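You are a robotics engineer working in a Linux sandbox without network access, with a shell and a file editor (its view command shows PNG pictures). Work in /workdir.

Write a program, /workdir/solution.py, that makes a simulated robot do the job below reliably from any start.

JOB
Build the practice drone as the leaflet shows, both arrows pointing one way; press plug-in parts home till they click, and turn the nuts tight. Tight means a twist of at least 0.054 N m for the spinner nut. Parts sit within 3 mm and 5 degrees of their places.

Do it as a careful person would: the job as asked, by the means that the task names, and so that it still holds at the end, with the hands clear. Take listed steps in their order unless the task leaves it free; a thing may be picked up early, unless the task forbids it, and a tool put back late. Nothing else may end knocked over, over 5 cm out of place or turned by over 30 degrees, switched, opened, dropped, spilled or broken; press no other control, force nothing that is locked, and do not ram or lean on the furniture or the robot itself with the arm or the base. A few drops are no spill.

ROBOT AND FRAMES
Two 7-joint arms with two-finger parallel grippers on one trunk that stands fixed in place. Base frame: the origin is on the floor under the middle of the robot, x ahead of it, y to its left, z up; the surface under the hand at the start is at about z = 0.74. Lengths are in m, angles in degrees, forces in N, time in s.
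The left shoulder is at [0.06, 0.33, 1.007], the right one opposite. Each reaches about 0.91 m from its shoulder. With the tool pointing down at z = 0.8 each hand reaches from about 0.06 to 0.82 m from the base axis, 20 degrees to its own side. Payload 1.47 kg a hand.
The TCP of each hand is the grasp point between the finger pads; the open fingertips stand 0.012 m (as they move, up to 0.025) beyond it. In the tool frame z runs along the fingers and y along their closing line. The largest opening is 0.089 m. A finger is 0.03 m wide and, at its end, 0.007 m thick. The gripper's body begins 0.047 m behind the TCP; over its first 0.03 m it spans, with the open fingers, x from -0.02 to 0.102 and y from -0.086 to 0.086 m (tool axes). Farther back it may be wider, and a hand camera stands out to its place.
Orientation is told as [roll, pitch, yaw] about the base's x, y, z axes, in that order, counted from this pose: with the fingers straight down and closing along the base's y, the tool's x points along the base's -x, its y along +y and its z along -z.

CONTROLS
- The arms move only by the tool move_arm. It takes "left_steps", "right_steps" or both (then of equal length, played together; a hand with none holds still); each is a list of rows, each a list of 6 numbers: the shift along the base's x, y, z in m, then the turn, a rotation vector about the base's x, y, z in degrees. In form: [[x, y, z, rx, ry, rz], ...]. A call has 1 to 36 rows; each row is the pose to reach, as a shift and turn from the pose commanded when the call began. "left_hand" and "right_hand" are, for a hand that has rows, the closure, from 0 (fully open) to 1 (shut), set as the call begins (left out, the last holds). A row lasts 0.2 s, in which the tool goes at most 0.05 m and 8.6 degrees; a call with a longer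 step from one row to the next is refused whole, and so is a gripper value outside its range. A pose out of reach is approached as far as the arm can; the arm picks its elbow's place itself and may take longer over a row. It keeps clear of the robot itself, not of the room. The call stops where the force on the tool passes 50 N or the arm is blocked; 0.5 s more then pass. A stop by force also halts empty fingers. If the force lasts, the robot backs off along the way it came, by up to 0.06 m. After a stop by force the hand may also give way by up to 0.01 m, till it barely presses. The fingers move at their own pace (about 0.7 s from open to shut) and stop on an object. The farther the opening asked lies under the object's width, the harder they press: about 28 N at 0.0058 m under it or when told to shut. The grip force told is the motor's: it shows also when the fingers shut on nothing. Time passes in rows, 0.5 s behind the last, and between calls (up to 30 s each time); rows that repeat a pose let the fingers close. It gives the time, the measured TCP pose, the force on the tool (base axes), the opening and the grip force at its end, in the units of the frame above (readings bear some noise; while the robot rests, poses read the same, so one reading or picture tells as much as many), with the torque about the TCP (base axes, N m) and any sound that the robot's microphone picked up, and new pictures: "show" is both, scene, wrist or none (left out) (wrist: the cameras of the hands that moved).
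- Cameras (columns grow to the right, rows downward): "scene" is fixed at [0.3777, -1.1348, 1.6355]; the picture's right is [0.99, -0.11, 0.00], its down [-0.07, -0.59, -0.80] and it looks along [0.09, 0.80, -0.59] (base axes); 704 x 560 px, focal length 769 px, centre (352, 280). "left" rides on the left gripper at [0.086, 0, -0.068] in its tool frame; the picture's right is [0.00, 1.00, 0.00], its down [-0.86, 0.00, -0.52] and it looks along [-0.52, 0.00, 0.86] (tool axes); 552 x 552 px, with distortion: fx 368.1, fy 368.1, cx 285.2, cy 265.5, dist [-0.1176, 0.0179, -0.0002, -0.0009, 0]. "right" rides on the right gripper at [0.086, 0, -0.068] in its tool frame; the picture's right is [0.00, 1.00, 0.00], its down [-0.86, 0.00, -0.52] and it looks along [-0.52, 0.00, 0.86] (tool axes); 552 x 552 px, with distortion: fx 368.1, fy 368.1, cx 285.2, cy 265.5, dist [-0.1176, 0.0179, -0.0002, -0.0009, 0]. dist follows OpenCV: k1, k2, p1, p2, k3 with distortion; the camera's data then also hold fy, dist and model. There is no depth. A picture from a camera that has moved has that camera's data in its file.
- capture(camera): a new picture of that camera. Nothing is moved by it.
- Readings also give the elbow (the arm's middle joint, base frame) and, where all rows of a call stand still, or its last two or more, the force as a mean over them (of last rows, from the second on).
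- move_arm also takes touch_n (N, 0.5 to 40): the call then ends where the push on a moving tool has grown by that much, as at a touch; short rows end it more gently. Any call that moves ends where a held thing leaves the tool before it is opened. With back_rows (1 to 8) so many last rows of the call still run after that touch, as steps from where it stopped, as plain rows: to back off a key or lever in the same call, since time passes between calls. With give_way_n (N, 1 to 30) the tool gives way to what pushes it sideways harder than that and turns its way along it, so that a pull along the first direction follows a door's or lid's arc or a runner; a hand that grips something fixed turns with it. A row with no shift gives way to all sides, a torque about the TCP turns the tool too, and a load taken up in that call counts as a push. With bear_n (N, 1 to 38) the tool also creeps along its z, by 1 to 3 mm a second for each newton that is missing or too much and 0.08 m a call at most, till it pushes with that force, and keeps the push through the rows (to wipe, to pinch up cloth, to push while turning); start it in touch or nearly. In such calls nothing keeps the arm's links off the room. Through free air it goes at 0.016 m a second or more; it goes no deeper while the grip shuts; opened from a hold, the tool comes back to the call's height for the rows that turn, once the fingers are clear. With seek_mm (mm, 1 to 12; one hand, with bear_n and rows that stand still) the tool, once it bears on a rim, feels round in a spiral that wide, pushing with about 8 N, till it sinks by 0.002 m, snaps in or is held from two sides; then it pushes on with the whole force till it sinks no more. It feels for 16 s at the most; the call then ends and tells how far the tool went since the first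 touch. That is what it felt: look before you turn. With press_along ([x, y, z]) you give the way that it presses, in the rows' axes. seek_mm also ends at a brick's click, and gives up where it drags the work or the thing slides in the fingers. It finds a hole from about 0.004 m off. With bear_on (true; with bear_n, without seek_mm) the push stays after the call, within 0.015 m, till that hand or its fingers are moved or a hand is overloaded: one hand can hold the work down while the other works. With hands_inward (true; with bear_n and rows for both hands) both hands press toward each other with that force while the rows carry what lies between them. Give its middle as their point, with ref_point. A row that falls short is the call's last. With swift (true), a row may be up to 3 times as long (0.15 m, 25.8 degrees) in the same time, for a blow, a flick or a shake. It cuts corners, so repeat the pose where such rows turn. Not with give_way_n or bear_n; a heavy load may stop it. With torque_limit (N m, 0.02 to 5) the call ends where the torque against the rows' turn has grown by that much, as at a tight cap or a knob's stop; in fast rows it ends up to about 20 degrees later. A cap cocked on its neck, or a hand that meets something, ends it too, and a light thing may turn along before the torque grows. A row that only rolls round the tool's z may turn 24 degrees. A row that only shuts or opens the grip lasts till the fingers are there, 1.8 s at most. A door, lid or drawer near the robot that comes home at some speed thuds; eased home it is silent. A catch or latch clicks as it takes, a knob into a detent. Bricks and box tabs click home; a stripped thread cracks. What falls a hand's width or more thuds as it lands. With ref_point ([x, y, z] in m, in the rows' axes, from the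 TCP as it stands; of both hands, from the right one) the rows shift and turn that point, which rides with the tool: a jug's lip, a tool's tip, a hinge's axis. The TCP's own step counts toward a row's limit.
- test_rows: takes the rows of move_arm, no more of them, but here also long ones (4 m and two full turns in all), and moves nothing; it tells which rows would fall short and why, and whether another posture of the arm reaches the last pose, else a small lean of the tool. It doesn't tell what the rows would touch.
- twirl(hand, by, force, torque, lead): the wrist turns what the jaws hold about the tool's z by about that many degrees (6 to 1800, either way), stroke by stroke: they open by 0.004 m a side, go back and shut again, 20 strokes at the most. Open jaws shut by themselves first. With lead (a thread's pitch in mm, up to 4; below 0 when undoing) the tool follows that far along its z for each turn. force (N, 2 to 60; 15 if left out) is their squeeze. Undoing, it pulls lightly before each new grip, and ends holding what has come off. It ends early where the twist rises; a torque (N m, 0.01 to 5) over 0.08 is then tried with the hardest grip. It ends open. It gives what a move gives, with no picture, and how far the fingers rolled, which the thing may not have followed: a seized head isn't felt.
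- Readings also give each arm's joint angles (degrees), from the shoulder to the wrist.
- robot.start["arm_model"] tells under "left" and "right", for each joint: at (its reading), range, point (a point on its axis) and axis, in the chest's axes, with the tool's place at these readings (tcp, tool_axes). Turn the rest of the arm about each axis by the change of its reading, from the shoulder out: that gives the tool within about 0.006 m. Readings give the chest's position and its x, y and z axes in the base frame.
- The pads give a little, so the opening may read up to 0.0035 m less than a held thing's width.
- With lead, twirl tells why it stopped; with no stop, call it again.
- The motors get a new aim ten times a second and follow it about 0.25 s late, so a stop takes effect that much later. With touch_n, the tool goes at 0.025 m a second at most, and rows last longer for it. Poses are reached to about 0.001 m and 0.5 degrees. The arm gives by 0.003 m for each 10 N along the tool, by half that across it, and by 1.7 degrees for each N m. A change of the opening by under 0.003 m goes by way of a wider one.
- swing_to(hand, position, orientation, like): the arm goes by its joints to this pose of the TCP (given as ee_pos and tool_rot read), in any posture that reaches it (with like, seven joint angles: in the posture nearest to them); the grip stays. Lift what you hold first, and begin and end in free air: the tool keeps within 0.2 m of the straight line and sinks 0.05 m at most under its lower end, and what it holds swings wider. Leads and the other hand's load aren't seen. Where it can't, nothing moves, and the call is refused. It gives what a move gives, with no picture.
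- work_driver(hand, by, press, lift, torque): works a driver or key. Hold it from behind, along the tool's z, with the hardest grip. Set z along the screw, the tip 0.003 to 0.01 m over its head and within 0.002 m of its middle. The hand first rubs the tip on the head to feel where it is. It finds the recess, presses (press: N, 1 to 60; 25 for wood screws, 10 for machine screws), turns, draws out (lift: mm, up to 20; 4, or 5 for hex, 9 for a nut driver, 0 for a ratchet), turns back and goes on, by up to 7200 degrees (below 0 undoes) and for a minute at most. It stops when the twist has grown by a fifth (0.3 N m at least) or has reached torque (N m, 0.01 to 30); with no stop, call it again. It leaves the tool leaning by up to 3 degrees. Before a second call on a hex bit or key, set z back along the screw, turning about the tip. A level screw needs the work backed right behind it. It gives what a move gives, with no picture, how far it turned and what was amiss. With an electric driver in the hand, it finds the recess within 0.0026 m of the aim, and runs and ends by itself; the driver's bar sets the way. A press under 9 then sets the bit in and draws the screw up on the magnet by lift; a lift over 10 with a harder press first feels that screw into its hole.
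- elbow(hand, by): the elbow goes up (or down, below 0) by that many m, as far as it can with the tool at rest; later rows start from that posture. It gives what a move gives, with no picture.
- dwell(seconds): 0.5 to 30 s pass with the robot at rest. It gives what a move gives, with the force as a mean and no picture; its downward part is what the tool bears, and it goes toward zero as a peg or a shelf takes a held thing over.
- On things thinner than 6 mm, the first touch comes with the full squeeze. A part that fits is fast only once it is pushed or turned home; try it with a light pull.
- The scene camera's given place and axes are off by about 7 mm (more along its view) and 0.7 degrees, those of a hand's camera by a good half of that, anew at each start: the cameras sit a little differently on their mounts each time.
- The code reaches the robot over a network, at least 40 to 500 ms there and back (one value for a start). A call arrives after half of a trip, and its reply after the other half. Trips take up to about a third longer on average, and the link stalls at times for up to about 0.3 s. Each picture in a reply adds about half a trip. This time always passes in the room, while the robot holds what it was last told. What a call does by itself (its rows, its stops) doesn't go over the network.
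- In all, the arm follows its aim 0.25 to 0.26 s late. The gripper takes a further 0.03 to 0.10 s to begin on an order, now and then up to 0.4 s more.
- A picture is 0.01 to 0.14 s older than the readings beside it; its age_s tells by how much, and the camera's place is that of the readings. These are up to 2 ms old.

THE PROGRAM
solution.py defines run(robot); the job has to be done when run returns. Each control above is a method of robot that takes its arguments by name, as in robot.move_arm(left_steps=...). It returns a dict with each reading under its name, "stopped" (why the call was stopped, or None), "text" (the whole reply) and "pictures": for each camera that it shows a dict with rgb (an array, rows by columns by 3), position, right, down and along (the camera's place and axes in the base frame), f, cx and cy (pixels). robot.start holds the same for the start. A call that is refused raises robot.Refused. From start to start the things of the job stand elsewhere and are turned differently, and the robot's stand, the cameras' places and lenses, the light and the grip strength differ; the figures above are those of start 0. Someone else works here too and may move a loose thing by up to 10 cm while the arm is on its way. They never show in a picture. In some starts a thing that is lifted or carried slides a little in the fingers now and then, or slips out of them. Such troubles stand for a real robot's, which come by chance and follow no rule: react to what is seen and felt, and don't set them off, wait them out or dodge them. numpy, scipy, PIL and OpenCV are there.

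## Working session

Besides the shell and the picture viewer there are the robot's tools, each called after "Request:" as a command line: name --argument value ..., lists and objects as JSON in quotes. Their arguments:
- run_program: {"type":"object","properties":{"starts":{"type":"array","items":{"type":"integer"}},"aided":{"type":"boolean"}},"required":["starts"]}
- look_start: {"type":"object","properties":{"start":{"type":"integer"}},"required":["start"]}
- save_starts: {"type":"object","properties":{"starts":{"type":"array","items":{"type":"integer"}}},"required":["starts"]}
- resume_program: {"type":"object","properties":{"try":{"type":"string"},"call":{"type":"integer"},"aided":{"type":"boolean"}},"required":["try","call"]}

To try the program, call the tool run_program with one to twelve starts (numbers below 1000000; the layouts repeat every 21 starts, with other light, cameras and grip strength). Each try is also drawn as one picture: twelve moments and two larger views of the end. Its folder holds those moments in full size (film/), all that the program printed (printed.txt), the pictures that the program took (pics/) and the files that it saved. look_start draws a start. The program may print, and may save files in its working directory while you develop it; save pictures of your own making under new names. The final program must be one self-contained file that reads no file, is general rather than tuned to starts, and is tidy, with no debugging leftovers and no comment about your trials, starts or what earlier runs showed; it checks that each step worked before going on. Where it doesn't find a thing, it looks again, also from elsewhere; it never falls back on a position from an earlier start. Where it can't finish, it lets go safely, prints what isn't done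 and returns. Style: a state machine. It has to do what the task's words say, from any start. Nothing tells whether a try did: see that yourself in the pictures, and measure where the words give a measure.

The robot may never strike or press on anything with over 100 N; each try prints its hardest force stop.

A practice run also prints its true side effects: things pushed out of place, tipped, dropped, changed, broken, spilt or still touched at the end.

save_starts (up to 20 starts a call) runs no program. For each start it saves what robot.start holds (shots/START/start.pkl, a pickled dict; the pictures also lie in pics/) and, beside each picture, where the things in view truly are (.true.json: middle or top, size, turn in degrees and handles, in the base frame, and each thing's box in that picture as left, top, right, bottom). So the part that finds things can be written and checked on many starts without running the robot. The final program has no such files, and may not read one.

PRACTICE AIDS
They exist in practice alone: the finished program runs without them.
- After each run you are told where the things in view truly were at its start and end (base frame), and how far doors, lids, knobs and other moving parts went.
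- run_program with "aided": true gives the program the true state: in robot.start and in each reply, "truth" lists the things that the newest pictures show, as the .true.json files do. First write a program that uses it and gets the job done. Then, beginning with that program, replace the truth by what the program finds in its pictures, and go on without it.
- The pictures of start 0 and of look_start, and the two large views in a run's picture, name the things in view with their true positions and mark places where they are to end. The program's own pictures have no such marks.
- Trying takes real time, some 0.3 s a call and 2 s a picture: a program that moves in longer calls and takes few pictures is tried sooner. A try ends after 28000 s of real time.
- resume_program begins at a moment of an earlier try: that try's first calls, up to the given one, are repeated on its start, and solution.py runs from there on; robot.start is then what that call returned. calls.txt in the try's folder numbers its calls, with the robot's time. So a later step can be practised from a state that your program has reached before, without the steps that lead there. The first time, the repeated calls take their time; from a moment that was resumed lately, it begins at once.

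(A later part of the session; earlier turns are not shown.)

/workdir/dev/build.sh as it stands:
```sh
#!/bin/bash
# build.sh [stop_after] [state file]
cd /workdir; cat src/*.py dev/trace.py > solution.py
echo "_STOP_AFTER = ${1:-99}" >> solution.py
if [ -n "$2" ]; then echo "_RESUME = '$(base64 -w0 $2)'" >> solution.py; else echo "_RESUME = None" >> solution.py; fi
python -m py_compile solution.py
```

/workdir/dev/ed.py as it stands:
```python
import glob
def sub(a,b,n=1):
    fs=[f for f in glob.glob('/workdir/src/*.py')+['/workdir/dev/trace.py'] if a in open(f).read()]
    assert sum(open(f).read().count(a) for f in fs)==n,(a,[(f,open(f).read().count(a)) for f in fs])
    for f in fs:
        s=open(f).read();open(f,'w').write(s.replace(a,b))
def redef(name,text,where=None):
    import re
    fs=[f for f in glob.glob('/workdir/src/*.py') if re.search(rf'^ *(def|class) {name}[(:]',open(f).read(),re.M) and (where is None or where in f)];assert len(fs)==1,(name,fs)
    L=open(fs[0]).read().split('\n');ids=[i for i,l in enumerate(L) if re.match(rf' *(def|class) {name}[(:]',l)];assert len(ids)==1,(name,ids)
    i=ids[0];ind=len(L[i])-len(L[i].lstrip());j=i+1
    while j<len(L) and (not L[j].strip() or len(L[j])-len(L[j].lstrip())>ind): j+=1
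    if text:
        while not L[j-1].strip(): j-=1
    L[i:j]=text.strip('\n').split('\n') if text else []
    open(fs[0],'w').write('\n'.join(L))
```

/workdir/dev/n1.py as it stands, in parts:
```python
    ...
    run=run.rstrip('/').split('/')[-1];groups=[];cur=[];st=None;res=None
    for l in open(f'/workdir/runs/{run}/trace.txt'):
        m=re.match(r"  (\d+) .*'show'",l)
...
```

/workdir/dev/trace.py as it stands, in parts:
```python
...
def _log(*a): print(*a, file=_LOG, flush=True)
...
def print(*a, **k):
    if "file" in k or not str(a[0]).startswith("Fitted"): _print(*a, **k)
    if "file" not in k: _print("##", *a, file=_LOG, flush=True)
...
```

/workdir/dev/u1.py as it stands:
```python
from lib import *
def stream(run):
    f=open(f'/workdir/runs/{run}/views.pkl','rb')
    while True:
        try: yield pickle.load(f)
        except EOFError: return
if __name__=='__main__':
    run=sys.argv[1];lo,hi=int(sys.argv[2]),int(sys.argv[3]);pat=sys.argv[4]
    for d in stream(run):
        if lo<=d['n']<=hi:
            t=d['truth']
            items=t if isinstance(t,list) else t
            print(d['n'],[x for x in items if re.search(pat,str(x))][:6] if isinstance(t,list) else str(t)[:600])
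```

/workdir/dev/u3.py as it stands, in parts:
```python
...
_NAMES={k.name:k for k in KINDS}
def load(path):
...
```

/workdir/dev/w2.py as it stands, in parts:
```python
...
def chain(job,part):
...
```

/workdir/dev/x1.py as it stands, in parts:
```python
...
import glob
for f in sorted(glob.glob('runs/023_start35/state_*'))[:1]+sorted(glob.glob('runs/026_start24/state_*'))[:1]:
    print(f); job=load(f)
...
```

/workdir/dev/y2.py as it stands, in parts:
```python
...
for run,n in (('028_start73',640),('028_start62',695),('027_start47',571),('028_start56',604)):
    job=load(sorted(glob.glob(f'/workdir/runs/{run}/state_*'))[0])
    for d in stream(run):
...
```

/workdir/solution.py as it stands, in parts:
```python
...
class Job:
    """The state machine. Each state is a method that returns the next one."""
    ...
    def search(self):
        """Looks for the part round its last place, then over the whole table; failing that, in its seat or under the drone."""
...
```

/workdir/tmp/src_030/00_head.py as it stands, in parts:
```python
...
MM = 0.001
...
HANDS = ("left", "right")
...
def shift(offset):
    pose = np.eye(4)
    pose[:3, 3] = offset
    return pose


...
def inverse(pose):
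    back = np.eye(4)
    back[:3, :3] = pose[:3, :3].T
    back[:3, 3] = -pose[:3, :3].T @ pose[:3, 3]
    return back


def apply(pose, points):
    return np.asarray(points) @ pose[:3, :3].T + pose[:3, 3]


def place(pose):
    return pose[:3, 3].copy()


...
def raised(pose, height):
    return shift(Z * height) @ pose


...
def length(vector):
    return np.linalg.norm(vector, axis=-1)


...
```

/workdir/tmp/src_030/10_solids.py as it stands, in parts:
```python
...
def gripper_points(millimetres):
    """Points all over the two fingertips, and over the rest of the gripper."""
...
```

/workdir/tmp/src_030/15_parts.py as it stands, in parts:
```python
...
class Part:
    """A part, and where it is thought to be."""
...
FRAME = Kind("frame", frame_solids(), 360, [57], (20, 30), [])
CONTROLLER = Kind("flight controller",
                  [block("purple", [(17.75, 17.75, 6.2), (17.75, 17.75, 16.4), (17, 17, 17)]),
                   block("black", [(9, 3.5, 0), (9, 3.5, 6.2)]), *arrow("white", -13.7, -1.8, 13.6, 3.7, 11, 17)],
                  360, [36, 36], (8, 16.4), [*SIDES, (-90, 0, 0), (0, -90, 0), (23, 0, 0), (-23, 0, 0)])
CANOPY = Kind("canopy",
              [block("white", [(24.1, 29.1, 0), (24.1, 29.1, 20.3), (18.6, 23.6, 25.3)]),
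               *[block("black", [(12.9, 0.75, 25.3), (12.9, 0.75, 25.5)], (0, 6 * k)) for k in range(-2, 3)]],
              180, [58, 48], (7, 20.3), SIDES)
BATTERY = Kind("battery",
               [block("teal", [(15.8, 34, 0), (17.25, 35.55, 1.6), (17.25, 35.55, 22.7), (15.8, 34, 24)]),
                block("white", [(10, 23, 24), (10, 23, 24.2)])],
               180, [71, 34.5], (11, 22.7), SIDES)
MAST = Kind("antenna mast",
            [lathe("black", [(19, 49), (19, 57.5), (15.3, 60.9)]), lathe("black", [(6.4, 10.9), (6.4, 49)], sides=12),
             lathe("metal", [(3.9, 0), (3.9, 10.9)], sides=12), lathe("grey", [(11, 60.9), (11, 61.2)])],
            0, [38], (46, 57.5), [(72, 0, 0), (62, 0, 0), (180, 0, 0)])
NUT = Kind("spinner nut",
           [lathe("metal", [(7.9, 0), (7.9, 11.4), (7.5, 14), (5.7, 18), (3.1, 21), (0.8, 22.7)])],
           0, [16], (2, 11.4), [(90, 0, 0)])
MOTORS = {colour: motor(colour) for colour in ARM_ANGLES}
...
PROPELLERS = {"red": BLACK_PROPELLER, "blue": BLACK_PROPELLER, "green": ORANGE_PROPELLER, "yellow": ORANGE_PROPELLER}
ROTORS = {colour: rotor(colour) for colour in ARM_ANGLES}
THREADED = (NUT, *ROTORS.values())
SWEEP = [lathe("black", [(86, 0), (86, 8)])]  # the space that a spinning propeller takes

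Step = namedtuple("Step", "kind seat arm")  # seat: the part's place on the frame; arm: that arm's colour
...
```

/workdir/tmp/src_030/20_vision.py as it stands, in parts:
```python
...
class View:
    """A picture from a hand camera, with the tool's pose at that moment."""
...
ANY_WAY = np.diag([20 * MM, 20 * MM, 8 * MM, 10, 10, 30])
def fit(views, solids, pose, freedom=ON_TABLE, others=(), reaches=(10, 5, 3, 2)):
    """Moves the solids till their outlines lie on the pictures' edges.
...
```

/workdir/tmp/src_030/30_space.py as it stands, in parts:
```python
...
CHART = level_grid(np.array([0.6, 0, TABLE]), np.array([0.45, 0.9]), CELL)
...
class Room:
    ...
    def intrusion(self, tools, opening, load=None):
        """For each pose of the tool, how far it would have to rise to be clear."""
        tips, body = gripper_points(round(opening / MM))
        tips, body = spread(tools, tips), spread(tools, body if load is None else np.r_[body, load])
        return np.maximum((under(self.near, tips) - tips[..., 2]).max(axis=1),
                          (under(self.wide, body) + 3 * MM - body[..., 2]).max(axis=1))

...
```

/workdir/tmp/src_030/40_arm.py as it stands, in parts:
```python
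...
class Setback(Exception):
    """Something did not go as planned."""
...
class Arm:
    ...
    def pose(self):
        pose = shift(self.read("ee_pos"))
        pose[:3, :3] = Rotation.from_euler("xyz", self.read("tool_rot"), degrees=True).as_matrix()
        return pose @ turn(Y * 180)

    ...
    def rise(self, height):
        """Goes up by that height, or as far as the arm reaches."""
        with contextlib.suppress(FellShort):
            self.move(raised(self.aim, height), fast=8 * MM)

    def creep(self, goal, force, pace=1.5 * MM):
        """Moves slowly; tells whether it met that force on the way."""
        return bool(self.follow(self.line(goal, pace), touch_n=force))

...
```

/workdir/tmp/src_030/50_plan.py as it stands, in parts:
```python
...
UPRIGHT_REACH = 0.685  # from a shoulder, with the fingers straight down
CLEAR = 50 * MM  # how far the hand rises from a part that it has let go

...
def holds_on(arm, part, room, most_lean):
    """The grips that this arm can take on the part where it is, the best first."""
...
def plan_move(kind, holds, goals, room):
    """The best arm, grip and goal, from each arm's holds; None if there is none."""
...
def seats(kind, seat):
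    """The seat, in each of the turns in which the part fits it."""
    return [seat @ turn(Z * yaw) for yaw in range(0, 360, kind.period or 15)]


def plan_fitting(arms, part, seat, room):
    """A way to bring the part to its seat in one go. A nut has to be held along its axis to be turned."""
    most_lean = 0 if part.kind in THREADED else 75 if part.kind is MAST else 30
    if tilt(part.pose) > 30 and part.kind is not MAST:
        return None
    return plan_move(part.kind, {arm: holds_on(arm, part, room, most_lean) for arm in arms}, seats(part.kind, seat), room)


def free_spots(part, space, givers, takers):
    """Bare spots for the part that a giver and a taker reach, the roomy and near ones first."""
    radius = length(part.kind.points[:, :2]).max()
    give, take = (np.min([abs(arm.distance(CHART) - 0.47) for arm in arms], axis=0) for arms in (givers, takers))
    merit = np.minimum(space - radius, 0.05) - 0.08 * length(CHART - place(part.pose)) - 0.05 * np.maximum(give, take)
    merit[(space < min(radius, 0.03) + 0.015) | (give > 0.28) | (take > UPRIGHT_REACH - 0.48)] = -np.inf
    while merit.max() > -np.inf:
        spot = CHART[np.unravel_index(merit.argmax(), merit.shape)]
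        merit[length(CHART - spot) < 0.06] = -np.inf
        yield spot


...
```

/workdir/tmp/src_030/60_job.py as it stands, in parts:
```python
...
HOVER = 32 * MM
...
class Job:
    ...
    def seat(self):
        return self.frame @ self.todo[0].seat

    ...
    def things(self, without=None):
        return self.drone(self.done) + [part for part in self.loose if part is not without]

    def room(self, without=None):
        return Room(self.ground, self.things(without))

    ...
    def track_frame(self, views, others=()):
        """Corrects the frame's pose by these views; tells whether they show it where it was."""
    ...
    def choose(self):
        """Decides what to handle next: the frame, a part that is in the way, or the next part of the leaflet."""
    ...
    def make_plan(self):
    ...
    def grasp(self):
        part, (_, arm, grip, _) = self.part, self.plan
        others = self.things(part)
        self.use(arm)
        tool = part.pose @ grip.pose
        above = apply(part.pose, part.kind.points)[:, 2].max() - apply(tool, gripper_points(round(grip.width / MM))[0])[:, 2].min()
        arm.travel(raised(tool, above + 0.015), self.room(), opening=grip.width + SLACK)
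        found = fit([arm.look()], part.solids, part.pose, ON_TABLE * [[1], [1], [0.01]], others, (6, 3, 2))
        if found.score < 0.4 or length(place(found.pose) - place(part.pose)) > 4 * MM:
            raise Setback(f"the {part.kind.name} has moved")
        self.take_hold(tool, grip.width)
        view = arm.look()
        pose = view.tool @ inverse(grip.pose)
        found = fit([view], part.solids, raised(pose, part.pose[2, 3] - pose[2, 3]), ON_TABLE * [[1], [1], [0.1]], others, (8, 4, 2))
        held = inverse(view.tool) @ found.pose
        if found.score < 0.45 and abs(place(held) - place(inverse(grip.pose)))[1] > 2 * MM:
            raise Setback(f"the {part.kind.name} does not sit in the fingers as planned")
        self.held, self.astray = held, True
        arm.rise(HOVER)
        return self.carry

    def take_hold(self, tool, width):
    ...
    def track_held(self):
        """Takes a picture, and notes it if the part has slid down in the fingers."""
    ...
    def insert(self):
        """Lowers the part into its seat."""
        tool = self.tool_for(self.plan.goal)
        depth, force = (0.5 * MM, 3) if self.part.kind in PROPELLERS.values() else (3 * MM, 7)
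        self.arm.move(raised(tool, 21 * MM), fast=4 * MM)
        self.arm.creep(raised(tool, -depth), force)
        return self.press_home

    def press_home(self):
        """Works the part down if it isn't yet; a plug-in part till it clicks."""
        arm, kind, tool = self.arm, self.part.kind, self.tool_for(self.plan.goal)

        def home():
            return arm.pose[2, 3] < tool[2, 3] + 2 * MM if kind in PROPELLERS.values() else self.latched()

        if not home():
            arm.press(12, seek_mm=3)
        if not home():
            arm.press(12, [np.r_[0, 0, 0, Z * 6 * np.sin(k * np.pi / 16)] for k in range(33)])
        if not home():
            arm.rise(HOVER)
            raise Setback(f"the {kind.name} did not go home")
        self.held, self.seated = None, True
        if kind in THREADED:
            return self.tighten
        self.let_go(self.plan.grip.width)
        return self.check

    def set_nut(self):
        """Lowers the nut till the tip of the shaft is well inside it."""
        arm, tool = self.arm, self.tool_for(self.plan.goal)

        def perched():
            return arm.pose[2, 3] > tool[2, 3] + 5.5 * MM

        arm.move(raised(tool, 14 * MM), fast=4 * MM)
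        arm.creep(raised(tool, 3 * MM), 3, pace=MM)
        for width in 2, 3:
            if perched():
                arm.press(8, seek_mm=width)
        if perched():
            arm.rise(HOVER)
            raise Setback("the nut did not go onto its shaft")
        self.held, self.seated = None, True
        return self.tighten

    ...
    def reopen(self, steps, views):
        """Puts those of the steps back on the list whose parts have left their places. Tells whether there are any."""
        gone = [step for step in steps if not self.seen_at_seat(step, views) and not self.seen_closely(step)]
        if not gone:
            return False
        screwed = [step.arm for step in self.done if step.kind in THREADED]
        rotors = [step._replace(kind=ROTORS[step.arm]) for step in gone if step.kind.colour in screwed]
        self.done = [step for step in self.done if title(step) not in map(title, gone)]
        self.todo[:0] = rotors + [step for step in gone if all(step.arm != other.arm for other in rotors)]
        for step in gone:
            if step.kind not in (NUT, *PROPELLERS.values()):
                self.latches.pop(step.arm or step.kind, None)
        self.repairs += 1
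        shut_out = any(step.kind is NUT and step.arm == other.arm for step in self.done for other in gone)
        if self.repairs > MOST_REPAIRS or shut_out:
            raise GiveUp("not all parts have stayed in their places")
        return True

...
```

Request:
resume_program --try "030_start70" --call 144 --aided true

```text
start 70: the program ran to its end; ended at 381 s after 6 calls; force stops 0; side effects: none; picture: runs/031_start70/film.png
truly, at the start (base frame, m): practice drone frame middle [0.624, 0.087, 0.761], turned -91.0 degrees; black propeller middle [0.714, 0.474, 0.761], turned -5.0 degrees; orange propeller middle [0.705, 0.366, 0.761], turned -5.0 degrees; black propeller middle [0.709, 0.42, 0.761], turned -5.0 degrees; orange propeller middle [0.7, 0.312, 0.761], turned -5.0 degrees; red motor middle [0.456, 0.119, 0.763], turned -166.0 degrees; green motor middle [0.56, 0.26, 0.763], turned -31.0 degrees; blue motor middle [0.56, 0.349, 0.763], turned 52.0 degrees; yellow motor middle [0.435, 0.582, 0.763], turned -162.0 degrees; spinner nut middle [0.62, -0.262, 0.751], turned 165.0 degrees; spinner nut middle [0.447, 0.022, 0.751], turned 121.0 degrees; spinner nut middle [0.516, -0.252, 0.759], turned 136.0 degrees; spinner nut middle [0.513, -0.075, 0.751], turned 106.0 degrees; flight controller middle [0.557, -0.22, 0.757], turned -77.0 degrees; white canopy middle [0.769, -0.286, 0.753], turned 35.0 degrees; flight battery middle [0.77, -0.112, 0.752], turned -127.0 degrees
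truly, at the end (base frame, m): practice drone frame middle [0.622, 0.089, 0.761], turned -94.0 degrees; black propeller middle [0.714, 0.474, 0.761], turned -5.0 degrees; orange propeller middle [0.705, 0.366, 0.761], turned -5.0 degrees; black propeller middle [0.709, 0.42, 0.761], turned -5.0 degrees; orange propeller middle [0.7, 0.312, 0.761], turned -5.0 degrees; red motor middle [0.456, 0.119, 0.763], turned -166.0 degrees; green motor middle [0.56, 0.26, 0.763], turned -31.0 degrees; blue motor middle [0.56, 0.349, 0.763], turned 52.0 degrees; yellow motor middle [0.435, 0.582, 0.763], turned -162.0 degrees; spinner nut middle [0.62, -0.262, 0.751], turned 165.0 degrees; spinner nut middle [0.447, 0.022, 0.751], turned 121.0 degrees; spinner nut middle [0.516, -0.252, 0.759], turned 136.0 degrees; spinner nut middle [0.513, -0.075, 0.751], turned 106.0 degrees; white canopy middle [0.669, 0.086, 0.783], turned 87.0 degrees; flight battery middle [0.592, 0.091, 0.784], turned -94.0 degrees; antenna mast middle [0.671, -0.155, 0.77], turned 44.0 degrees
start [0.5951, 0.0905, 0.8071] [-0.3, 20.5, 175.2] [0.1, 1.4, 10.2] 0.0347 [] [('e frame', [0.622, 0.089, 0.761], -94.0, 0), ('battery', [0.592, 0.091, 0.784], -94.0, 1)]
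12 [0.595, 0.0905, 0.8071] [-0.3, 20.5, 175.3] [-0.1, 1.3, 9.9] 0.0347 [] [('e frame', [0.622, 0.089, 0.761], -94.0, 0), ('battery', [0.592, 0.091, 0.784], -94.0, 1)]
16 [0.5951, 0.0905, 0.8071] [-0.3, 20.6, 175.4] [-2.5, -2.4, 14.9] 0.0347 [] [('e frame', [0.622, 0.089, 0.761], -94.0, 0), ('battery', [0.592, 0.091, 0.784], -94.0, 1)]
22 [0.5951, 0.0906, 0.807] [-0.2, 20.5, 175.4] [-4.8, -3.1, 19.9] 0.0347 [] [('e frame', [0.622, 0.089, 0.761], -94.0, 0), ('battery', [0.592, 0.091, 0.784], -94.0, 1)]
30 [0.5953, 0.0906, 0.8069] [-0.2, 20.5, 175.5] [-9.4, -6.8, 29.3] 0.0347 [] [('e frame', [0.622, 0.089, 0.761], -94.0, 0), ('battery', [0.592, 0.091, 0.784], -94.0, 1)]
open [0.5949, 0.0902, 0.8071] [0.0, 20.3, 175.5] [0.6, -0.5, 0.2] 0.0443 [] [('e frame', [0.622, 0.089, 0.761], -94.0, 0), ('battery', [0.592, 0.091, 0.784], -94.0, 1)]
```

```bash
cd /workdir; cat src/*.py > solution.py; cat >> solution.py <<'EOF'
def run(robot):
    np.set_printoptions(suppress=True)
    def show(tag, r):
        print(tag, r["right_ee_pos"], r["right_tool_rot"], r["right_contact_force"], r["right_grip_width"], re.findall(r"heard: (.*)", r["text"]),
              [(t["name"][-7:], t["centre"], t["yaw"], t["tilt"]) for t in r.get("truth") or [] if re.search("battery", t["name"])])
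    z = [[0] * 6] * 3
    show("open", robot.move_arm(right_steps=z, right_hand=.5))
    show("up", robot.move_arm(right_steps=[[0, 0, .003, 0, 0, 0]] * 2))
    show("shut", robot.move_arm(right_steps=z, right_hand=1, show="wrist"))
    show(12, robot.move_arm(right_steps=z, bear_n=12, press_along=[0, 0, -1], show="wrist"))
EOF
```

```text
(no output)
```

Request:
resume_program --try "030_start70" --call 144 --aided true

```text
start 70: the program ran to its end; ended at 373 s after 4 calls; force stops 0; side effects: tq frame is still touched; picture: runs/032_start70/film.png
truly, at the start (base frame, m): practice drone frame middle [0.624, 0.087, 0.761], turned -91.0 degrees; black propeller middle [0.714, 0.474, 0.761], turned -5.0 degrees; orange propeller middle [0.705, 0.366, 0.761], turned -5.0 degrees; black propeller middle [0.709, 0.42, 0.761], turned -5.0 degrees; orange propeller middle [0.7, 0.312, 0.761], turned -5.0 degrees; red motor middle [0.456, 0.119, 0.763], turned -166.0 degrees; green motor middle [0.56, 0.26, 0.763], turned -31.0 degrees; blue motor middle [0.56, 0.349, 0.763], turned 52.0 degrees; yellow motor middle [0.435, 0.582, 0.763], turned -162.0 degrees; spinner nut middle [0.62, -0.262, 0.751], turned 165.0 degrees; spinner nut middle [0.447, 0.022, 0.751], turned 121.0 degrees; spinner nut middle [0.516, -0.252, 0.759], turned 136.0 degrees; spinner nut middle [0.513, -0.075, 0.751], turned 106.0 degrees; flight controller middle [0.557, -0.22, 0.757], turned -77.0 degrees; white canopy middle [0.769, -0.286, 0.753], turned 35.0 degrees; flight battery middle [0.77, -0.112, 0.752], turned -127.0 degrees
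truly, at the end (base frame, m): practice drone frame middle [0.622, 0.087, 0.761], turned -93.0 degrees; black propeller middle [0.714, 0.474, 0.761], turned -5.0 degrees; orange propeller middle [0.705, 0.366, 0.761], turned -5.0 degrees; black propeller middle [0.709, 0.42, 0.761], turned -5.0 degrees; orange propeller middle [0.7, 0.312, 0.761], turned -5.0 degrees; red motor middle [0.456, 0.119, 0.763], turned -166.0 degrees; green motor middle [0.56, 0.26, 0.763], turned -31.0 degrees; blue motor middle [0.56, 0.349, 0.763], turned 52.0 degrees; yellow motor middle [0.435, 0.582, 0.763], turned -162.0 degrees; spinner nut middle [0.62, -0.262, 0.751], turned 165.0 degrees; spinner nut middle [0.447, 0.022, 0.751], turned 121.0 degrees; spinner nut middle [0.516, -0.252, 0.759], turned 136.0 degrees; spinner nut middle [0.513, -0.075, 0.751], turned 106.0 degrees; white canopy middle [0.668, 0.084, 0.783], turned 87.0 degrees; flight battery middle [0.592, 0.088, 0.784], turned -94.0 degrees; antenna mast middle [0.671, -0.155, 0.77], turned 44.0 degrees
open [0.5951, 0.0905, 0.8072] [-0.2, 20.5, 175.1] [0.2, 0.7, 0.0] 0.0443 [] [('battery', [0.592, 0.091, 0.784], -94.0, 1)]
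up [0.5927, 0.0895, 0.8006] [0.0, 20.3, 175.8] [1.0, 2.3, 1.4] 0.0449 [] [('battery', [0.592, 0.091, 0.784], -94.0, 1)]
shut [0.5922, 0.0889, 0.8007] [0.0, 20.1, 176.2] [-1.4, 2.7, 2.9] 0.0419 [] [('battery', [0.592, 0.089, 0.784], -94.0, 1)]
12 [0.5922, 0.0886, 0.8006] [-0.1, 20.1, 176.2] [-6.4, -3.0, 12.7] 0.0419 [] [('battery', [0.592, 0.088, 0.784], -94.0, 1)]
```

```bash
cd /workdir; cat > dev/z5.py <<'EOF'
import re,glob,collections,numpy as np
S=collections.defaultdict(list)
def p(s): return np.array(re.search(r'\[ *([-\d.]+) +([-\d.]+) +([-\d.]+) *\] y',s).groups(),float)
for f in sorted(glob.glob('/workdir/runs/0[23][0789]*/trace.txt')):
    if f[14:17]<'027': continue
    L=[l for l in open(f) if re.match(r'  \d+ ',l)]
    for i,l in enumerate(L[:-3]):
        if 'bear_n' in l and 'bear_n' not in L[i+1]:
            key=re.search(r"move_\d+ {.*?}",l)[0]
            j=i+1
            if "'hand'" in L[j] and 'move_3' in L[j]: j+=1;key+=' open'
            key+=' -> '+L[j].split()[3]
            S[key].append(p(L[j])-p(l))
np.set_printoptions(suppress=True,precision=1)
for k,v in S.items(): print(k,len(v),np.percentile(np.array(v)[:,2],[0,10,50,90,100]),'lateral',np.percentile(np.hypot(*np.array(v)[:,:2].T),[50,90,100]))
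EOF
python dev/z5.py
```

```text
move_3 {'bear_n': 12, 'seek_mm': 3} open -> move_10 125 [47.6 49.2 50.1 50.6 51.3] lateral [0.7 1.1 1.7]
move_3 {'bear_n': 10} -> move_10 105 [43.  43.6 44.5 47.7 50.6] lateral [1.1 1.7 2.6]
move_3 {'bear_n': 8, 'seek_mm': 2} -> twirl 23 [-2.7 -2.  -1.1  0.1  0.8] lateral [ 1.3  7.7 12.1]
move_33 {'bear_n': 12} open -> move_10 2 [41.  41.1 41.3 41.5 41.6] lateral [2.6 3.4 3.6]
move_33 {'bear_n': 12} -> move_8 3 [21.6 21.6 21.8 24.1 24.7] lateral [2.9 6.3 7.2]
move_3 {'bear_n': 16} -> move_10 16 [ 3.2 21.9 40.2 43.3 43.3] lateral [1.3 2.6 2.9]
move_3 {'bear_n': 8, 'seek_mm': 3} -> twirl 1 [-2. -2. -2. -2. -2.] lateral [2. 2. 2.]
```

```bash
cd /workdir; grep -h -A2 "'bear_n': 16" runs/0{27,28,29,30}*/trace.txt | grep -B1 "move_10.*[a-z] [a-z]" | cut -c1-220 | head; cat > dev/z6.py <<'EOF'
from u3 import *
for r in '030_start70 030_start77 029_start74 028_start60 028_start56 027_start47 030_start71 028_start69'.split():
    for f in sorted(glob.glob(f'/workdir/runs/{r}/state_*')):
        job=load(f)
        if len(job.done)!=2: continue
        job.choose()
        if not job.part or job.part.kind is not BATTERY: continue
        p=job.make_plan()
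        if job.direct: print(r,p.grip.lean,round(p.cost),(job.room(job.part).intrusion(p.goal@p.grip.pose,p.grip.width)/MM).round(1),(apply(p.grip.pose,gripper_points(34)[0])[:,2].min()/MM).round(1))
EOF
cd dev; python z6.py
```

```text
  580 1486.3 l move_3 {'bear_n': 16} [676.6 161.8  84.7] y-28.4 t0.5 F[-4.9  0.5 14.2] w21.6 J=[  6  82  -4  56 -11] ['snap']  
  581 1487.9 l move_10  [674.2 162.3  87.9] y-27.9 t0.1 F[0.6 0.4 1.1] w20.1 J=[  6  82  -4  57 -10]  the held thing left the tool 
--
  927 2640.4 r move_3 {'bear_n': 16} [465.9 130.8  84.2] y37.7 t0.6 F[-2.5 -2.7 13.8] w22.9 J=[ 14  90 -10  53  17] ['snap']  
  928 2641.9 r move_10  [464.9 128.1  88.8] y37.6 t0.4 F[-0.9  0.9  0.7] w19.0 J=[ 14  91 -10  54  17]  the held thing left the tool 
030_start70 20 30 [-0.1] 9.6
030_start77 20 34 [-4.2] 13.7
029_start74 10 28 [-0.1] 9.6
028_start60 20 31 [-0.1] 9.6
028_start56 30 42 [-2.8] 12.3
027_start47 20 29 [-0.1] 9.6
030_start71 0 9 [-1.5] 11.0
028_start69 0 9 [-1.5] 11.0
```

```bash
cd /workdir/dev; python - <<'EOF'
import sys; sys.path.insert(0,'/workdir/dev')
from ed import *
sub('''    return plan_move(part.kind, {arm: holds_on(arm, part, room, most_lean) for arm in arms}, seats(part.kind, seat), room)
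''','''    give = GIVE if part.kind in PLUGGED else 0
    holds = {arm: holds_on(arm, part, room, most_lean) for arm in arms}
    plan = plan_move(part.kind, holds, seats(part.kind, raised(seat, -give)), room)
    return plan and plan._replace(goal=raised(plan.goal, give))
''')
sub('''CLEAR = 50 * MM  #''','''GIVE = 1.4 * MM  # how far the fingers may slide down a part while they press it home
CLEAR = 50 * MM  #''')
sub('''THREADED = (NUT, *ROTORS.values())
''','''THREADED = (NUT, *ROTORS.values())
PLUGGED = (CONTROLLER, CANOPY, BATTERY, MAST, *MOTORS.values(), *ROTORS.values())
''')
sub('''            if step.kind not in (NUT, *PROPELLERS.values()):
''','''            if step.kind in PLUGGED:
''')
sub('''            arm.rise(HOVER)
            raise Setback(f"the {kind.name} did not go home")
''','''            self.back_out(tool)
            raise Setback(f"the {kind.name} did not go home")
''')
sub('''    def set_nut(self):
''','''    def back_out(self, tool):
        """Lifts the part off its seat. One that is nearly home, or brings the drone along, is left there for a new grip."""
        arm, low = self.arm, self.arm.pose
        if low[2, 3] > tool[2, 3] + 3.5 * MM or self.setbacks % 3 == 2:
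            arm.rise(HOVER)
            view = self.track_held()
            along = fit([view], FRAME.solids, view.tool @ inverse(low) @ self.frame, ANY_WAY, self.things()[1:], (14, 7, 3, 2))
            if along.score < 0.45 or (along.pose @ self.todo[0].seat)[2, 3] < self.seat[2, 3] + 10 * MM:
                return
            arm.creep(low, 8)
        self.held, self.seated = None, True

    def set_nut(self):
''')
sub('''    merit[(space < min(radius, 0.03) + 0.015)''','''    for pose in itertools.chain(*(arm.shunned for arm in givers)):
        merit -= 0.02 * (length((CHART - place(pose))[..., :2]) < 0.05)
    merit[(space < min(radius, 0.03) + 0.015)''')
EOF
cat > z7.py <<'EOF'
from u1 import *
from u3 import load,_NAMES
for run in ['030_start70','029_start74','027_start49','026_start24']:
    L=[l for l in open(f'/workdir/runs/{run}/trace.txt') if re.match(r'  \d+ |##',l)]
    i=[k for k,l in enumerate(L) if 'did not go home' in l][0]
    n=int([l for l in L[i:] if 'wrist' in l][0].split()[0])
    z=lambda s: np.array(re.search(r'\[ *([-\d.]+) +([-\d.]+) +([-\d.]+) *\] y',s).groups(),float)*MM
    job=load(sorted(glob.glob(f'/workdir/runs/{run}/state_*'))[0])
    for d in stream(run):
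        if d['n']==n: break
    s=d['state'];job.frame=s['frame'];job.done=[Step(_NAMES[a],b,c) for a,b,c in s['done']];job.todo=[Step(_NAMES[a],b,c) for a,b,c in s['todo']]
    p=dict(d['pic']);p['rgb']=cv2.imdecode(p['rgb'],1);view=View(p,job.arms[HANDS.index(d['hand'])].lens,d['opening'])
    job.loose=[Part(job.todo[0].kind,view.tool@s['held'])]
    low=shift(z(L[i-2])-z(L[i-1]))@view.tool
    goal=job.seat
    for name,start in ('low',view.tool@inverse(low)@job.frame),('raised',raised(job.frame,view.tool[2,3]-low[2,3])),('part',shift(place(job.loose[0].pose)-place(job.seat)-Z*.003)@job.frame):
      for reaches in (14,7,3,2),(24,14,7,3,2):
        a=fit([view],FRAME.solids,start,ANY_WAY,job.things()[1:],reaches)
        print(run,name,len(reaches),round(a.score,2),a.count,(((a.pose@job.todo[0].seat)[2,3]-job.seat[2,3])/MM).round(1),end=' | ')
    print(job.track_frame([view],job.loose))
EOF
python z7.py
```

```text
030_start70 low 4 0.72 678 21.2 | 030_start70 low 5 0.72 678 21.1 | 030_start70 raised 4 0.72 678 21.2 | 030_start70 raised 5 0.72 678 21.2 | 030_start70 part 4 0.72 678 21.1 | 030_start70 part 5 0.72 678 21.2 | False
029_start74 low 4 0.37 210 30.7 | 029_start74 low 5 0.27 270 48.1 | 029_start74 raised 4 0.38 247 28.5 | 029_start74 raised 5 0.38 249 30.1 | 029_start74 part 4 0.37 207 33.3 | 029_start74 part 5 0.37 227 44.5 | True
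027_start49 low 4 0.34 87 15.7 | 027_start49 low 5 0.31 88 6.3 | 027_start49 raised 4 0.32 88 17.9 | 027_start49 raised 5 0.39 87 -6.0 | 027_start49 part 4 0.21 84 9.0 | 027_start49 part 5 0.38 88 -32.0 | True
026_start24 low 4 0.1 20 22.0 | 026_start24 low 5 0.15 20 23.0 | 026_start24 raised 4 0.11 18 23.0 | 026_start24 raised 5 0.5 16 37.1 | 026_start24 part 4 0.16 19 28.2 | 026_start24 part 5 0.31 26 34.6 | True
```

```bash
cd /workdir/dev; python - <<'EOF'
import sys; sys.path.insert(0,'/workdir/dev')
from ed import *
sub('''            view = self.track_held()
            along = fit([view], FRAME.solids, view.tool @ inverse(low) @ self.frame, ANY_WAY, self.things()[1:], (14, 7, 3, 2))
            if along.score < 0.45 or (along.pose @ self.todo[0].seat)[2, 3] < self.seat[2, 3] + 10 * MM:
                return
''','''            views = [self.track_held()]
            along = fit(views, FRAME.solids, arm.pose @ inverse(low) @ self.frame, ANY_WAY, self.things()[1:], (14, 7, 3, 2))
            if along.score < 0.4 or self.track_frame(views, [self.part]):
                return
''')
EOF
cd ..; grep -v genexpr runs/030_start75/trace.txt | grep -n "^##\|plan \|find \|^slide" | sed -n '/orange propeller on the yellow/,$p' | cut -c1-170 | head -50
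```

```text
641:## Fitted: orange propeller on the yellow arm
645:     plan fit direct=False right cost 4 lean 0 w16 from [ 363.7 -461.7    0. ] y0.0 t0.0 to [ 366. -204.    0.] y30.0 t0.0 2.4s
654:     find spinner nut: ['0.82 [ 363.3 -462.6    0. ] y-0.1 t0.0']
655:     plan fit direct=False right cost 4 lean 0 w16 from [ 363.3 -462.6    0. ] y-0.1 t0.0 to [ 366. -204.    0.] y59.9 t0.0 2.6s
683:     plan fit direct=True left cost 6 lean 0 w16 from [ 362.8 -301.     0. ] y-0.0 t0.0 to [633.7 116.6  69.5] y-26.0 t0.0 0.2s
694:     find spinner nut: ['0.79 [ 362.6 -301.4    0. ] y-0.0 t0.0']
695:     plan fit direct=True left cost 6 lean 0 w16 from [ 362.6 -301.4    0. ] y-0.0 t0.0 to [633.7 116.6  69.5] y-26.0 t0.0 0.2s
743:## Fitted: spinner nut on the red arm
747:     plan fit direct=True right cost 3 lean 0 w16 from [ 366. -204.    0.] y59.9 t0.0 to [650.1 -94.6  69.5] y49.6 t0.0 1.4s
757:     find spinner nut: ['0.86 [ 366.9 -204.     0. ] y0.1 t0.0']
758:     plan fit direct=True right cost 3 lean 0 w16 from [ 366.9 -204.     0. ] y0.1 t0.0 to [650.1 -94.6  69.5] y-10.4 t0.0 1.5s
808:## Fitted: spinner nut on the green arm
812:     plan fit direct=True right cost 3 lean 0 w16 from [ 578. -222.    0.] y0.0 t0.0 to [ 438.8 -112.    69.5] y19.8 t0.0 0.2s
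819:     find spinner nut: ['0.89 [ 579.  -221.5    0. ] y0.1 t0.0']
820:     plan fit direct=True right cost 3 lean 0 w16 from [ 579.  -221.5    0. ] y0.1 t0.0 to [ 438.8 -112.    69.5] y19.8 t0.0 0.2s
868:## Fitted: spinner nut on the blue arm
878:     find spinner nut: ['0.69 [ 871.5 -469.3    7.9] y-18.0 t90.0']
879:     find spinner nut: ['0.56 [ 838.8 -422.9   22. ] y0.0 t0.0']
880:     find spinner nut: ['0.59 [ 806.3 -360.    54. ] y-0.0 t0.0']
883:     plan fit direct=False None 0.0s
892:     find spinner nut: []
893:     find spinner nut: []
894:     find spinner nut: []
895:## Trying again: the spinner nut is not where it was
921:     find spinner nut: []
922:     find spinner nut: []
923:     find spinner nut: []
965:     find spinner nut: ['0.82 [351.8 -69.2   0. ] y-0.0 t0.0']
968:     plan fit direct=True right cost 7 lean 0 w16 from [351.8 -69.2   0. ] y-0.0 t0.0 to [420.6  98.2  69.5] y49.6 t0.0 0.1s
976:     find spinner nut: ['0.59 [351.4 -69.9   0. ] y0.0 t0.0']
977:     find spinner nut: []
978:     find spinner nut: []
979:     plan fit direct=True right cost 7 lean 0 w16 from [351.4 -69.9   0. ] y0.0 t0.0 to [420.7  97.9  69.5] y49.5 t0.0 0.1s
989:## Trying again: the fingers did not close on the part
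1009:     plan fit direct=True left cost 7 lean 0 w16 from [351.4 -69.9   0. ] y0.0 t0.0 to [420.2  98.1  69.5] y-25.4 t0.0 0.1s
1019:     find spinner nut: []
1020:     find spinner nut: ['0.61 [410.1 -64.6  22. ] y-0.0 t0.0']
1021:     find spinner nut: []
1022:## Trying again: the spinner nut has moved
1042:     plan fit direct=False None 0.3s
1052:     find spinner nut: ['0.76 [430.3 -57.6   0. ] y0.1 t0.0']
1053:## Trying again: the spinner nut has moved
1073:     plan fit direct=False None 0.3s
1084:     find spinner nut: ['0.71 [429.6 -57.6   0. ] y0.0 t0.0']
1085:     plan fit direct=False None 0.3s
1087:## Trying again: there is no way to move the spinner nut
1106:slide_frame [] real 2241
1133:     plan fit direct=True right cost 10 lean 0 w16 from [429.6 -57.6   0. ] y0.0 t0.0 to [465.5  53.3  69.5] y-85.2 t0.0 0.1s
1141:     find spinner nut: ['0.88 [429.5 -57.9   0. ] y0.0 t0.0']
1142:     plan fit direct=True right cost 10 lean 0 w16 from [429.5 -57.9   0. ] y0.0 t0.0 to [465.3  53.5  69.5] y-85.2 t0.0 0.1s
```

```bash
cd /workdir; ls runs/030_start70/state*; dev/build.sh 3 $(ls runs/030_start70/state* | tail -1); cat >> solution.py <<'EOF'
GIVE = -1.5 * MM
_bo = Job.back_out
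def _bo2(self, tool):
    if not self.setbacks: self.setbacks = 2
    _log("back_out"); return _bo(self, tool)
Job.back_out = _bo2
EOF
```

```text
runs/030_start70/state_0061.pkz
runs/030_start70/state_0092.pkz
runs/030_start70/state_0117.pkz
```

Request:
resume_program --try "030_start70" --call 117 --aided true

```text
start 70: the program ran to its end; ended at 671 s after 163 calls; force stops 0; side effects: none; picture: runs/033_start70/film.png
truly, at the start (base frame, m): practice drone frame middle [0.624, 0.087, 0.761], turned -91.0 degrees; black propeller middle [0.714, 0.474, 0.761], turned -5.0 degrees; orange propeller middle [0.705, 0.366, 0.761], turned -5.0 degrees; black propeller middle [0.709, 0.42, 0.761], turned -5.0 degrees; orange propeller middle [0.7, 0.312, 0.761], turned -5.0 degrees; red motor middle [0.456, 0.119, 0.763], turned -166.0 degrees; green motor middle [0.56, 0.26, 0.763], turned -31.0 degrees; blue motor middle [0.56, 0.349, 0.763], turned 52.0 degrees; yellow motor middle [0.435, 0.582, 0.763], turned -162.0 degrees; spinner nut middle [0.62, -0.262, 0.751], turned 165.0 degrees; spinner nut middle [0.447, 0.022, 0.751], turned 121.0 degrees; spinner nut middle [0.516, -0.252, 0.759], turned 136.0 degrees; spinner nut middle [0.513, -0.075, 0.751], turned 106.0 degrees; flight controller middle [0.557, -0.22, 0.757], turned -77.0 degrees; white canopy middle [0.769, -0.286, 0.753], turned 35.0 degrees; flight battery middle [0.77, -0.112, 0.752], turned -127.0 degrees
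truly, at the end (base frame, m): practice drone frame middle [0.738, -0.506, 0.749], turned -90.0 degrees; black propeller middle [0.714, 0.474, 0.761], turned -5.0 degrees; orange propeller middle [0.705, 0.366, 0.761], turned -5.0 degrees; black propeller middle [0.709, 0.42, 0.761], turned -5.0 degrees; orange propeller middle [0.7, 0.312, 0.761], turned -5.0 degrees; red motor middle [0.456, 0.119, 0.763], turned -166.0 degrees; green motor middle [0.56, 0.26, 0.763], turned -31.0 degrees; blue motor middle [0.56, 0.349, 0.763], turned 52.0 degrees; yellow motor middle [0.435, 0.582, 0.763], turned -162.0 degrees; spinner nut middle [0.62, -0.262, 0.751], turned 165.0 degrees; spinner nut middle [0.447, 0.022, 0.751], turned 121.0 degrees; spinner nut middle [0.516, -0.252, 0.759], turned 136.0 degrees; spinner nut middle [0.513, -0.075, 0.751], turned 106.0 degrees; flight battery middle [0.648, -0.324, 0.752], turned -149.0 degrees; antenna mast middle [0.671, -0.155, 0.77], turned 44.0 degrees; motor holder middle [0.475, 0.435, 0.748], turned -90.0 degrees
Trying again: the battery did not go home
Trying again: the spot is not free
Trying again: stopped in row 12 (right hand): the force on the tool changed by as much as was asked; the commanded pose now lies on the row's line, as far along as the tool got
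Trying again: the spot is not free
Trying again: stopped in row 12 (right hand): the force on the tool changed by as much as was asked; the commanded pose now lies on the row's line, as far along as the tool got
Trying again: the spot is not free
Trying again: the spot is not free
Trying again: the spot is not free
Trying again: the spot is not free
Trying again: the frame is not where it was
Stopped: the frame is not where it was. Not done: battery, red motor on the red arm, green motor on the green arm, blue motor on the blue arm, yellow motor on the yellow arm, antenna mast, black propeller on the red arm, black propeller on the blue arm, orange propeller on the green arm, orange propeller on the yellow arm, spinner nut on the red arm, spinner nut on the green arm, spinner nut on the blue arm, spinner nut on the yellow arm.
done 2/16 sim 671.3 real 550
```

```bash
cd /workdir; grep -v genexpr runs/033_start70/trace.txt | sed -n '/^insert/,$p' | cut -c1-190 | head -60
```

```text
insert [battery] real 183
  139 334.2 r move_5  [592.1  86.5  85.8] y-0.3 t20.2 F[-0.9  0.5 -0.7] w34.7 J=[  1  90 -23  38  58]   
  140 338.1 r move_17 {'touch_n': 7} [592.1  86.1  70.4] y-0.3 t20.3 F[ 0.8 -1.  -0.6] w34.7 J=[  0  90 -24  36  59]  the force on the tool changed by as much as was asked 
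press_home [battery] real 188
  141 354.4 r move_3 {'bear_n': 12, 'seek_mm': 3} [584.4  93.2  67.1] y1.0 t19.4 F[ 1.3 -1.6  5.6] w34.7 J=[  1  90 -23  37  58]   {'the right tool went since the first touch': [-0.0076, 0.0
  142 361.8 r move_33 {'bear_n': 12} [583.8  95.8  67.2] y0.7 t19.5 F[-0.4 -0.4  9.3] w35.3 J=[  1  90 -23  36  58]   
back_out
  143 364.2 r move_8  [580.5  94.8  89. ] y1.7 t18.8 F[-0.1 -1.  -3.4] w35.3 J=[  2  90 -22  39  56]   
  144 365.1 r move_1 {'show': 'wrist'} [580.7  94.7  88.7] y1.7 t18.8 F[ 0.1 -0.8 -4.1] w35.3 J=[  2  90 -22  39  56]   
     fit/back_out 0.34 n633 d[-0.1  1.3  3.6][-3.5  0.3  1.2]
## Trying again: the battery did not go home
recover [battery] real 217
  145 366.4 r move_1  [580.7  94.7  88.8] y1.7 t18.8 F[-0.4 -0.5 -3.7] w35.3 J=[  2  90 -22  39  56]   
put_back [battery] real 218
carry [battery] real 218
  146 367.6 r move_1 {'show': 'wrist'} [580.7  94.7  88.8] y1.7 t18.8 F[-0.2 -0.3 -4.1] w35.3 J=[  2  90 -22  39  56]   
  147 370.2 r move_8  [581.6  94.3 119.7] y1.6 t18.8 F[ 0.1  0.3 -3.6] w35.3 J=[  2  89 -21  43  54]   
  148 375.7 r move_20  [ 695.4 -198.8  119.6] y26.8 t19.7 F[-0.7  1.1 -4.6] w35.0 J=[ 17 102  -5  30 -14]   
  149 377.9 r move_7  [ 717.  -257.3  119.9] y31.6 t20.0 F[ 0.5 -0.2 -4.6] w35.0 J=[ 20  98  -2  33 -27]   
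  150 381.4 r move_14 {'touch_n': 8} [ 718.2 -255.4   67.9] y31.6 t20.0 F[ 0.8 -0.2 -2.9] w35.0 J=[ 19  98  -4  27 -27]   
set_down [battery] real 235
  151 382.4 r move_1 {'show': 'wrist'} [ 717.8 -255.4   67.8] y31.6 t20.0 F[ 0.6  0.6 -3.5] w35.0 J=[ 19  98  -4  27 -27]   
  152 383.9 r move_8 {'touch_n': 2.5} [ 717.8 -255.4   67.5] y31.6 t20.2 F[ 1.1  0.  -2.6] w35.0 J=[ 19  98  -4  26 -27]  the force on the tool changed by as much as was asked 
## Trying again: the spot is not free
recover [battery] real 238
  153 384.8 r move_1  [ 717.3 -255.7   67.4] y31.6 t20.2 F[-0.9  0.6 -2.7] w35.0 J=[ 19  99  -4  26 -27]   
put_back [battery] real 239
carry [battery] real 240
  154 386.1 r move_1 {'show': 'wrist'} [ 717.4 -255.7   67.4] y31.6 t20.2 F[ 0.5  0.5 -2.7] w35.0 J=[ 19  99  -4  26 -27]   
  155 388.9 r move_9  [ 718.1 -256.2  110.6] y31.6 t20.0 F[-0.4 -0.2 -4.4] w35.0 J=[ 20  98  -3  32 -27]   
  156 393.7 r move_20  [ 662.6 -373.6  110.9] y-58.3 t19.8 F[-0.7  0.1 -3.3] w35.0 J=[-20 105 -12  39  68]   
  157 397.2 r move_12 {'touch_n': 8} [ 662.5 -372.9   72.2] y-58.3 t19.9 F[ 0.5  0.1 -3. ] w35.0 J=[-20 106 -12  34  70]  the force on the tool changed by as much as was asked 
## Trying again: stopped in row 12 (right hand): the force on the tool changed by as much as was asked; the commanded pose now lies on the row's line, as far along as the tool got
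recover [battery] real 256
  158 398.9 r move_1  [ 662.7 -374.7   71.9] y-58.3 t19.8 F[-0.4 -0.4 -4.1] w35.0 J=[-20 106 -12  34  69]   
put_back [battery] real 259
carry [battery] real 259
  159 400.2 r move_1 {'show': 'wrist'} [ 662.8 -374.5   71.9] y-58.3 t19.9 F[ 0.3  0.  -3.8] w35.0 J=[-20 106 -12  34  70]   
  160 403.0 r move_9  [ 663.6 -373.8  110.5] y-58.3 t19.8 F[-0.6  0.2 -2.9] w35.0 J=[-20 105 -12  39  68]   
  161 405.8 r move_10  [ 636.3 -416.8  109.8] y-58.5 t19.9 F[ 0.9 -0.4 -4.3] w35.0 J=[-22 112 -13  34  65]   
  162 408.9 r move_12 {'touch_n': 8} [ 637.6 -416.6   68.7] y-58.5 t20.2 F[-0.8  0.3 -2. ] w35.0 J=[-22 113 -13  28  66]   
set_down [battery] real 274
  163 409.9 r move_1 {'show': 'wrist'} [ 637.5 -416.7   68.7] y-58.5 t20.2 F[ 0.3  0.7 -2.6] w35.0 J=[-22 113 -13  28  66]   
  164 411.3 r move_8 {'touch_n': 2.5} [ 637.1 -416.7   67.8] y-58.4 t20.2 F[ 1.1 -0.5 -1.7] w35.0 J=[-22 113 -13  28  66]  the force on the tool changed by as much as was asked 
## Trying again: the spot is not free
recover [battery] real 278
  165 412.3 r move_1  [ 637.2 -416.8   67.9] y-58.4 t20.1 F[-0.3  0.2 -2.2] w35.0 J=[-22 113 -13  28  66]   
put_back [battery] real 279
carry [battery] real 279
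  166 413.6 r move_1 {'show': 'wrist'} [ 637.2 -416.8   68. ] y-58.4 t20.1 F[-0.8  0.8 -1.6] w35.0 J=[-22 113 -13  28  66]   
  167 416.4 r move_9  [ 635.8 -416.4  109.1] y-58.5 t19.9 F[-0.7 -0.1 -4.9] w35.0 J=[-22 113 -13  34  65]   
  168 421.1 r move_20  [ 531.9 -450.2  109.3] y57.5 t19.7 F[-0.9 -0.2 -4.1] w35.0 J=[ 14 127  26  41 -98]   
  169 422.5 r move_3  [ 528.  -451.5  109. ] y61.8 t19.9 F[ 0.   0.8 -4.2] w35.0 J=[  14  126   26   43 -102]   
  170 425.8 r move_12 {'touch_n': 8} [ 528.  -451.2   72.1] y61.5 t20.2 F[-0.2 -0.7 -2.4] w35.0 J=[  14  127   27   37 -104]  the force on the tool changed by as much as was asked 
## Trying again: stopped in row 12 (right hand): the force on the tool changed by as much as was asked; the commanded pose now lies on the row's line, as far along as the tool got
recover [battery] real 301
  171 426.8 r move_1  [ 528.  -450.9   72.2] y61.6 t20.2 F[-0.2  0.5 -2.4] w35.0 J=[  14  127   27   37 -104]   
put_back [battery] real 302
carry [battery] real 303
  172 428.1 r move_1 {'show': 'wrist'} [ 528.  -450.8   72.2] y61.6 t20.2 F[-0.4  1.7 -2.8] w35.0 J=[  14  127   27   37 -104]   
```

```bash
cd /workdir; cat > dev/z8.py <<'EOF'
import re,glob,collections,numpy as np
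A=[];B=collections.defaultdict(list)
for f in sorted(glob.glob('/workdir/runs/0[23][0789]*/trace.txt')):
    if f[14:17]<'027': continue
    S=collections.defaultdict(list)
    for l in open(f):
        m=re.match(r'(\w+) \[(.*)\]',l)
        if m: st,kind=m[1],m[2]
        m=re.match(r"  \d+ [\d.]+ (\w) move_1 .*wrist.*F\[ *(\S+) +(\S+) +([-\d.]+)",l)
        if m and st in('survey','inspect'): S[m[1]].append(float(m[4]))
        if m and st in('line_up','carry'): B[kind.split()[-1]].append(float(m[4]))
    A+=[(np.mean(v),np.std(v)) for v in S.values()]
A=np.array(A);print(A.min(0),A.max(0))
print({k:(round(np.mean(v),2),round(np.std(v),2)) for k,v in B.items()})
EOF
python dev/z8.py; grep -h "'mean'" runs/*/trace.txt | head -8 | cut -c1-220
```

```text
[-0.22666667  0.36482873] [0.21388889 0.63030857]
{'controller': (np.float64(-0.09), np.float64(0.5)), 'canopy': (np.float64(-0.25), np.float64(0.47)), 'battery': (np.float64(-1.09), np.float64(0.74)), 'motor': (np.float64(-0.51), np.float64(0.48)), 'nut': (np.float64(-0.1), np.float64(0.48)), 'mast': (np.float64(-0.06), np.float64(0.53)), 'propeller': (np.float64(-0.07), np.float64(0.5))}
  440 1127.9 r move_5  [655.2 -76.8  99.7] y17.6 t0.0 F[0.2 0.  0. ] w15.8 J=[ 7 78 -5 60  8]   {'stops so far': '1, the hardest at 50 N', 'mean': [-0.27, 0.06, -0.03]}
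  442 1131.0 r move_5  [655.1 -77.1 101.7] y17.6 t0.0 F[ 0.3  0.7 -1.2] w15.8 J=[ 7 78 -5 60  8]   {'stops so far': '1, the hardest at 50 N', 'mean': [-0.19, 0.11, -0.39]}
  448 1138.5 r move_5  [656.5 -76.6  98.4] y17.6 t0.3 F[-3.  -1.1  9.4] w15.8 J=[ 7 78 -6 60  8]   {'stops so far': '1, the hardest at 50 N', 'mean': [-3.7, -0.98, 9.33]}
  450 1141.6 r move_5  [656.6 -76.7  98.5] y17.6 t0.2 F[-1.3 -0.2  4.4] w15.8 J=[ 7 78 -5 60  8]   {'stops so far': '1, the hardest at 50 N', 'mean': [-1.77, -0.32, 5.43]}
  501 1256.9 r move_5  [442.4 -74.1  96.8] y59.5 t0.1 F[ 0.9 -0.1 -0.5] w0.0 J=[ 16 129  -4  42 -23]   {'stops so far': '1, the hardest at 50 N', 'mean': [0.34, 0.15, 0.27]}
  503 1260.0 r move_5  [443.  -74.7  98.9] y59.5 t0.1 F[-0.9 -0.6  0. ] w0.0 J=[ 16 129  -4  42 -23]   {'stops so far': '1, the hardest at 50 N', 'mean': [-0.17, -0.09, -0.05]}
  509 1267.6 r move_5  [443.1 -74.5  83.5] y59.5 t0.1 F[-0.4 -1.  -1. ] w0.0 J=[ 16 130  -5  40 -22]   {'stops so far': '1, the hardest at 50 N', 'mean': [0.02, 0.05, -0.12]}
  511 1270.7 r move_5  [443.1 -74.6  86.7] y59.5 t0.1 F[-0.4 -0.7  0.7] w0.0 J=[ 16 130  -5  40 -22]   {'stops so far': '1, the hardest at 50 N', 'mean': [0.17, -0.03, -0.01]}
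```

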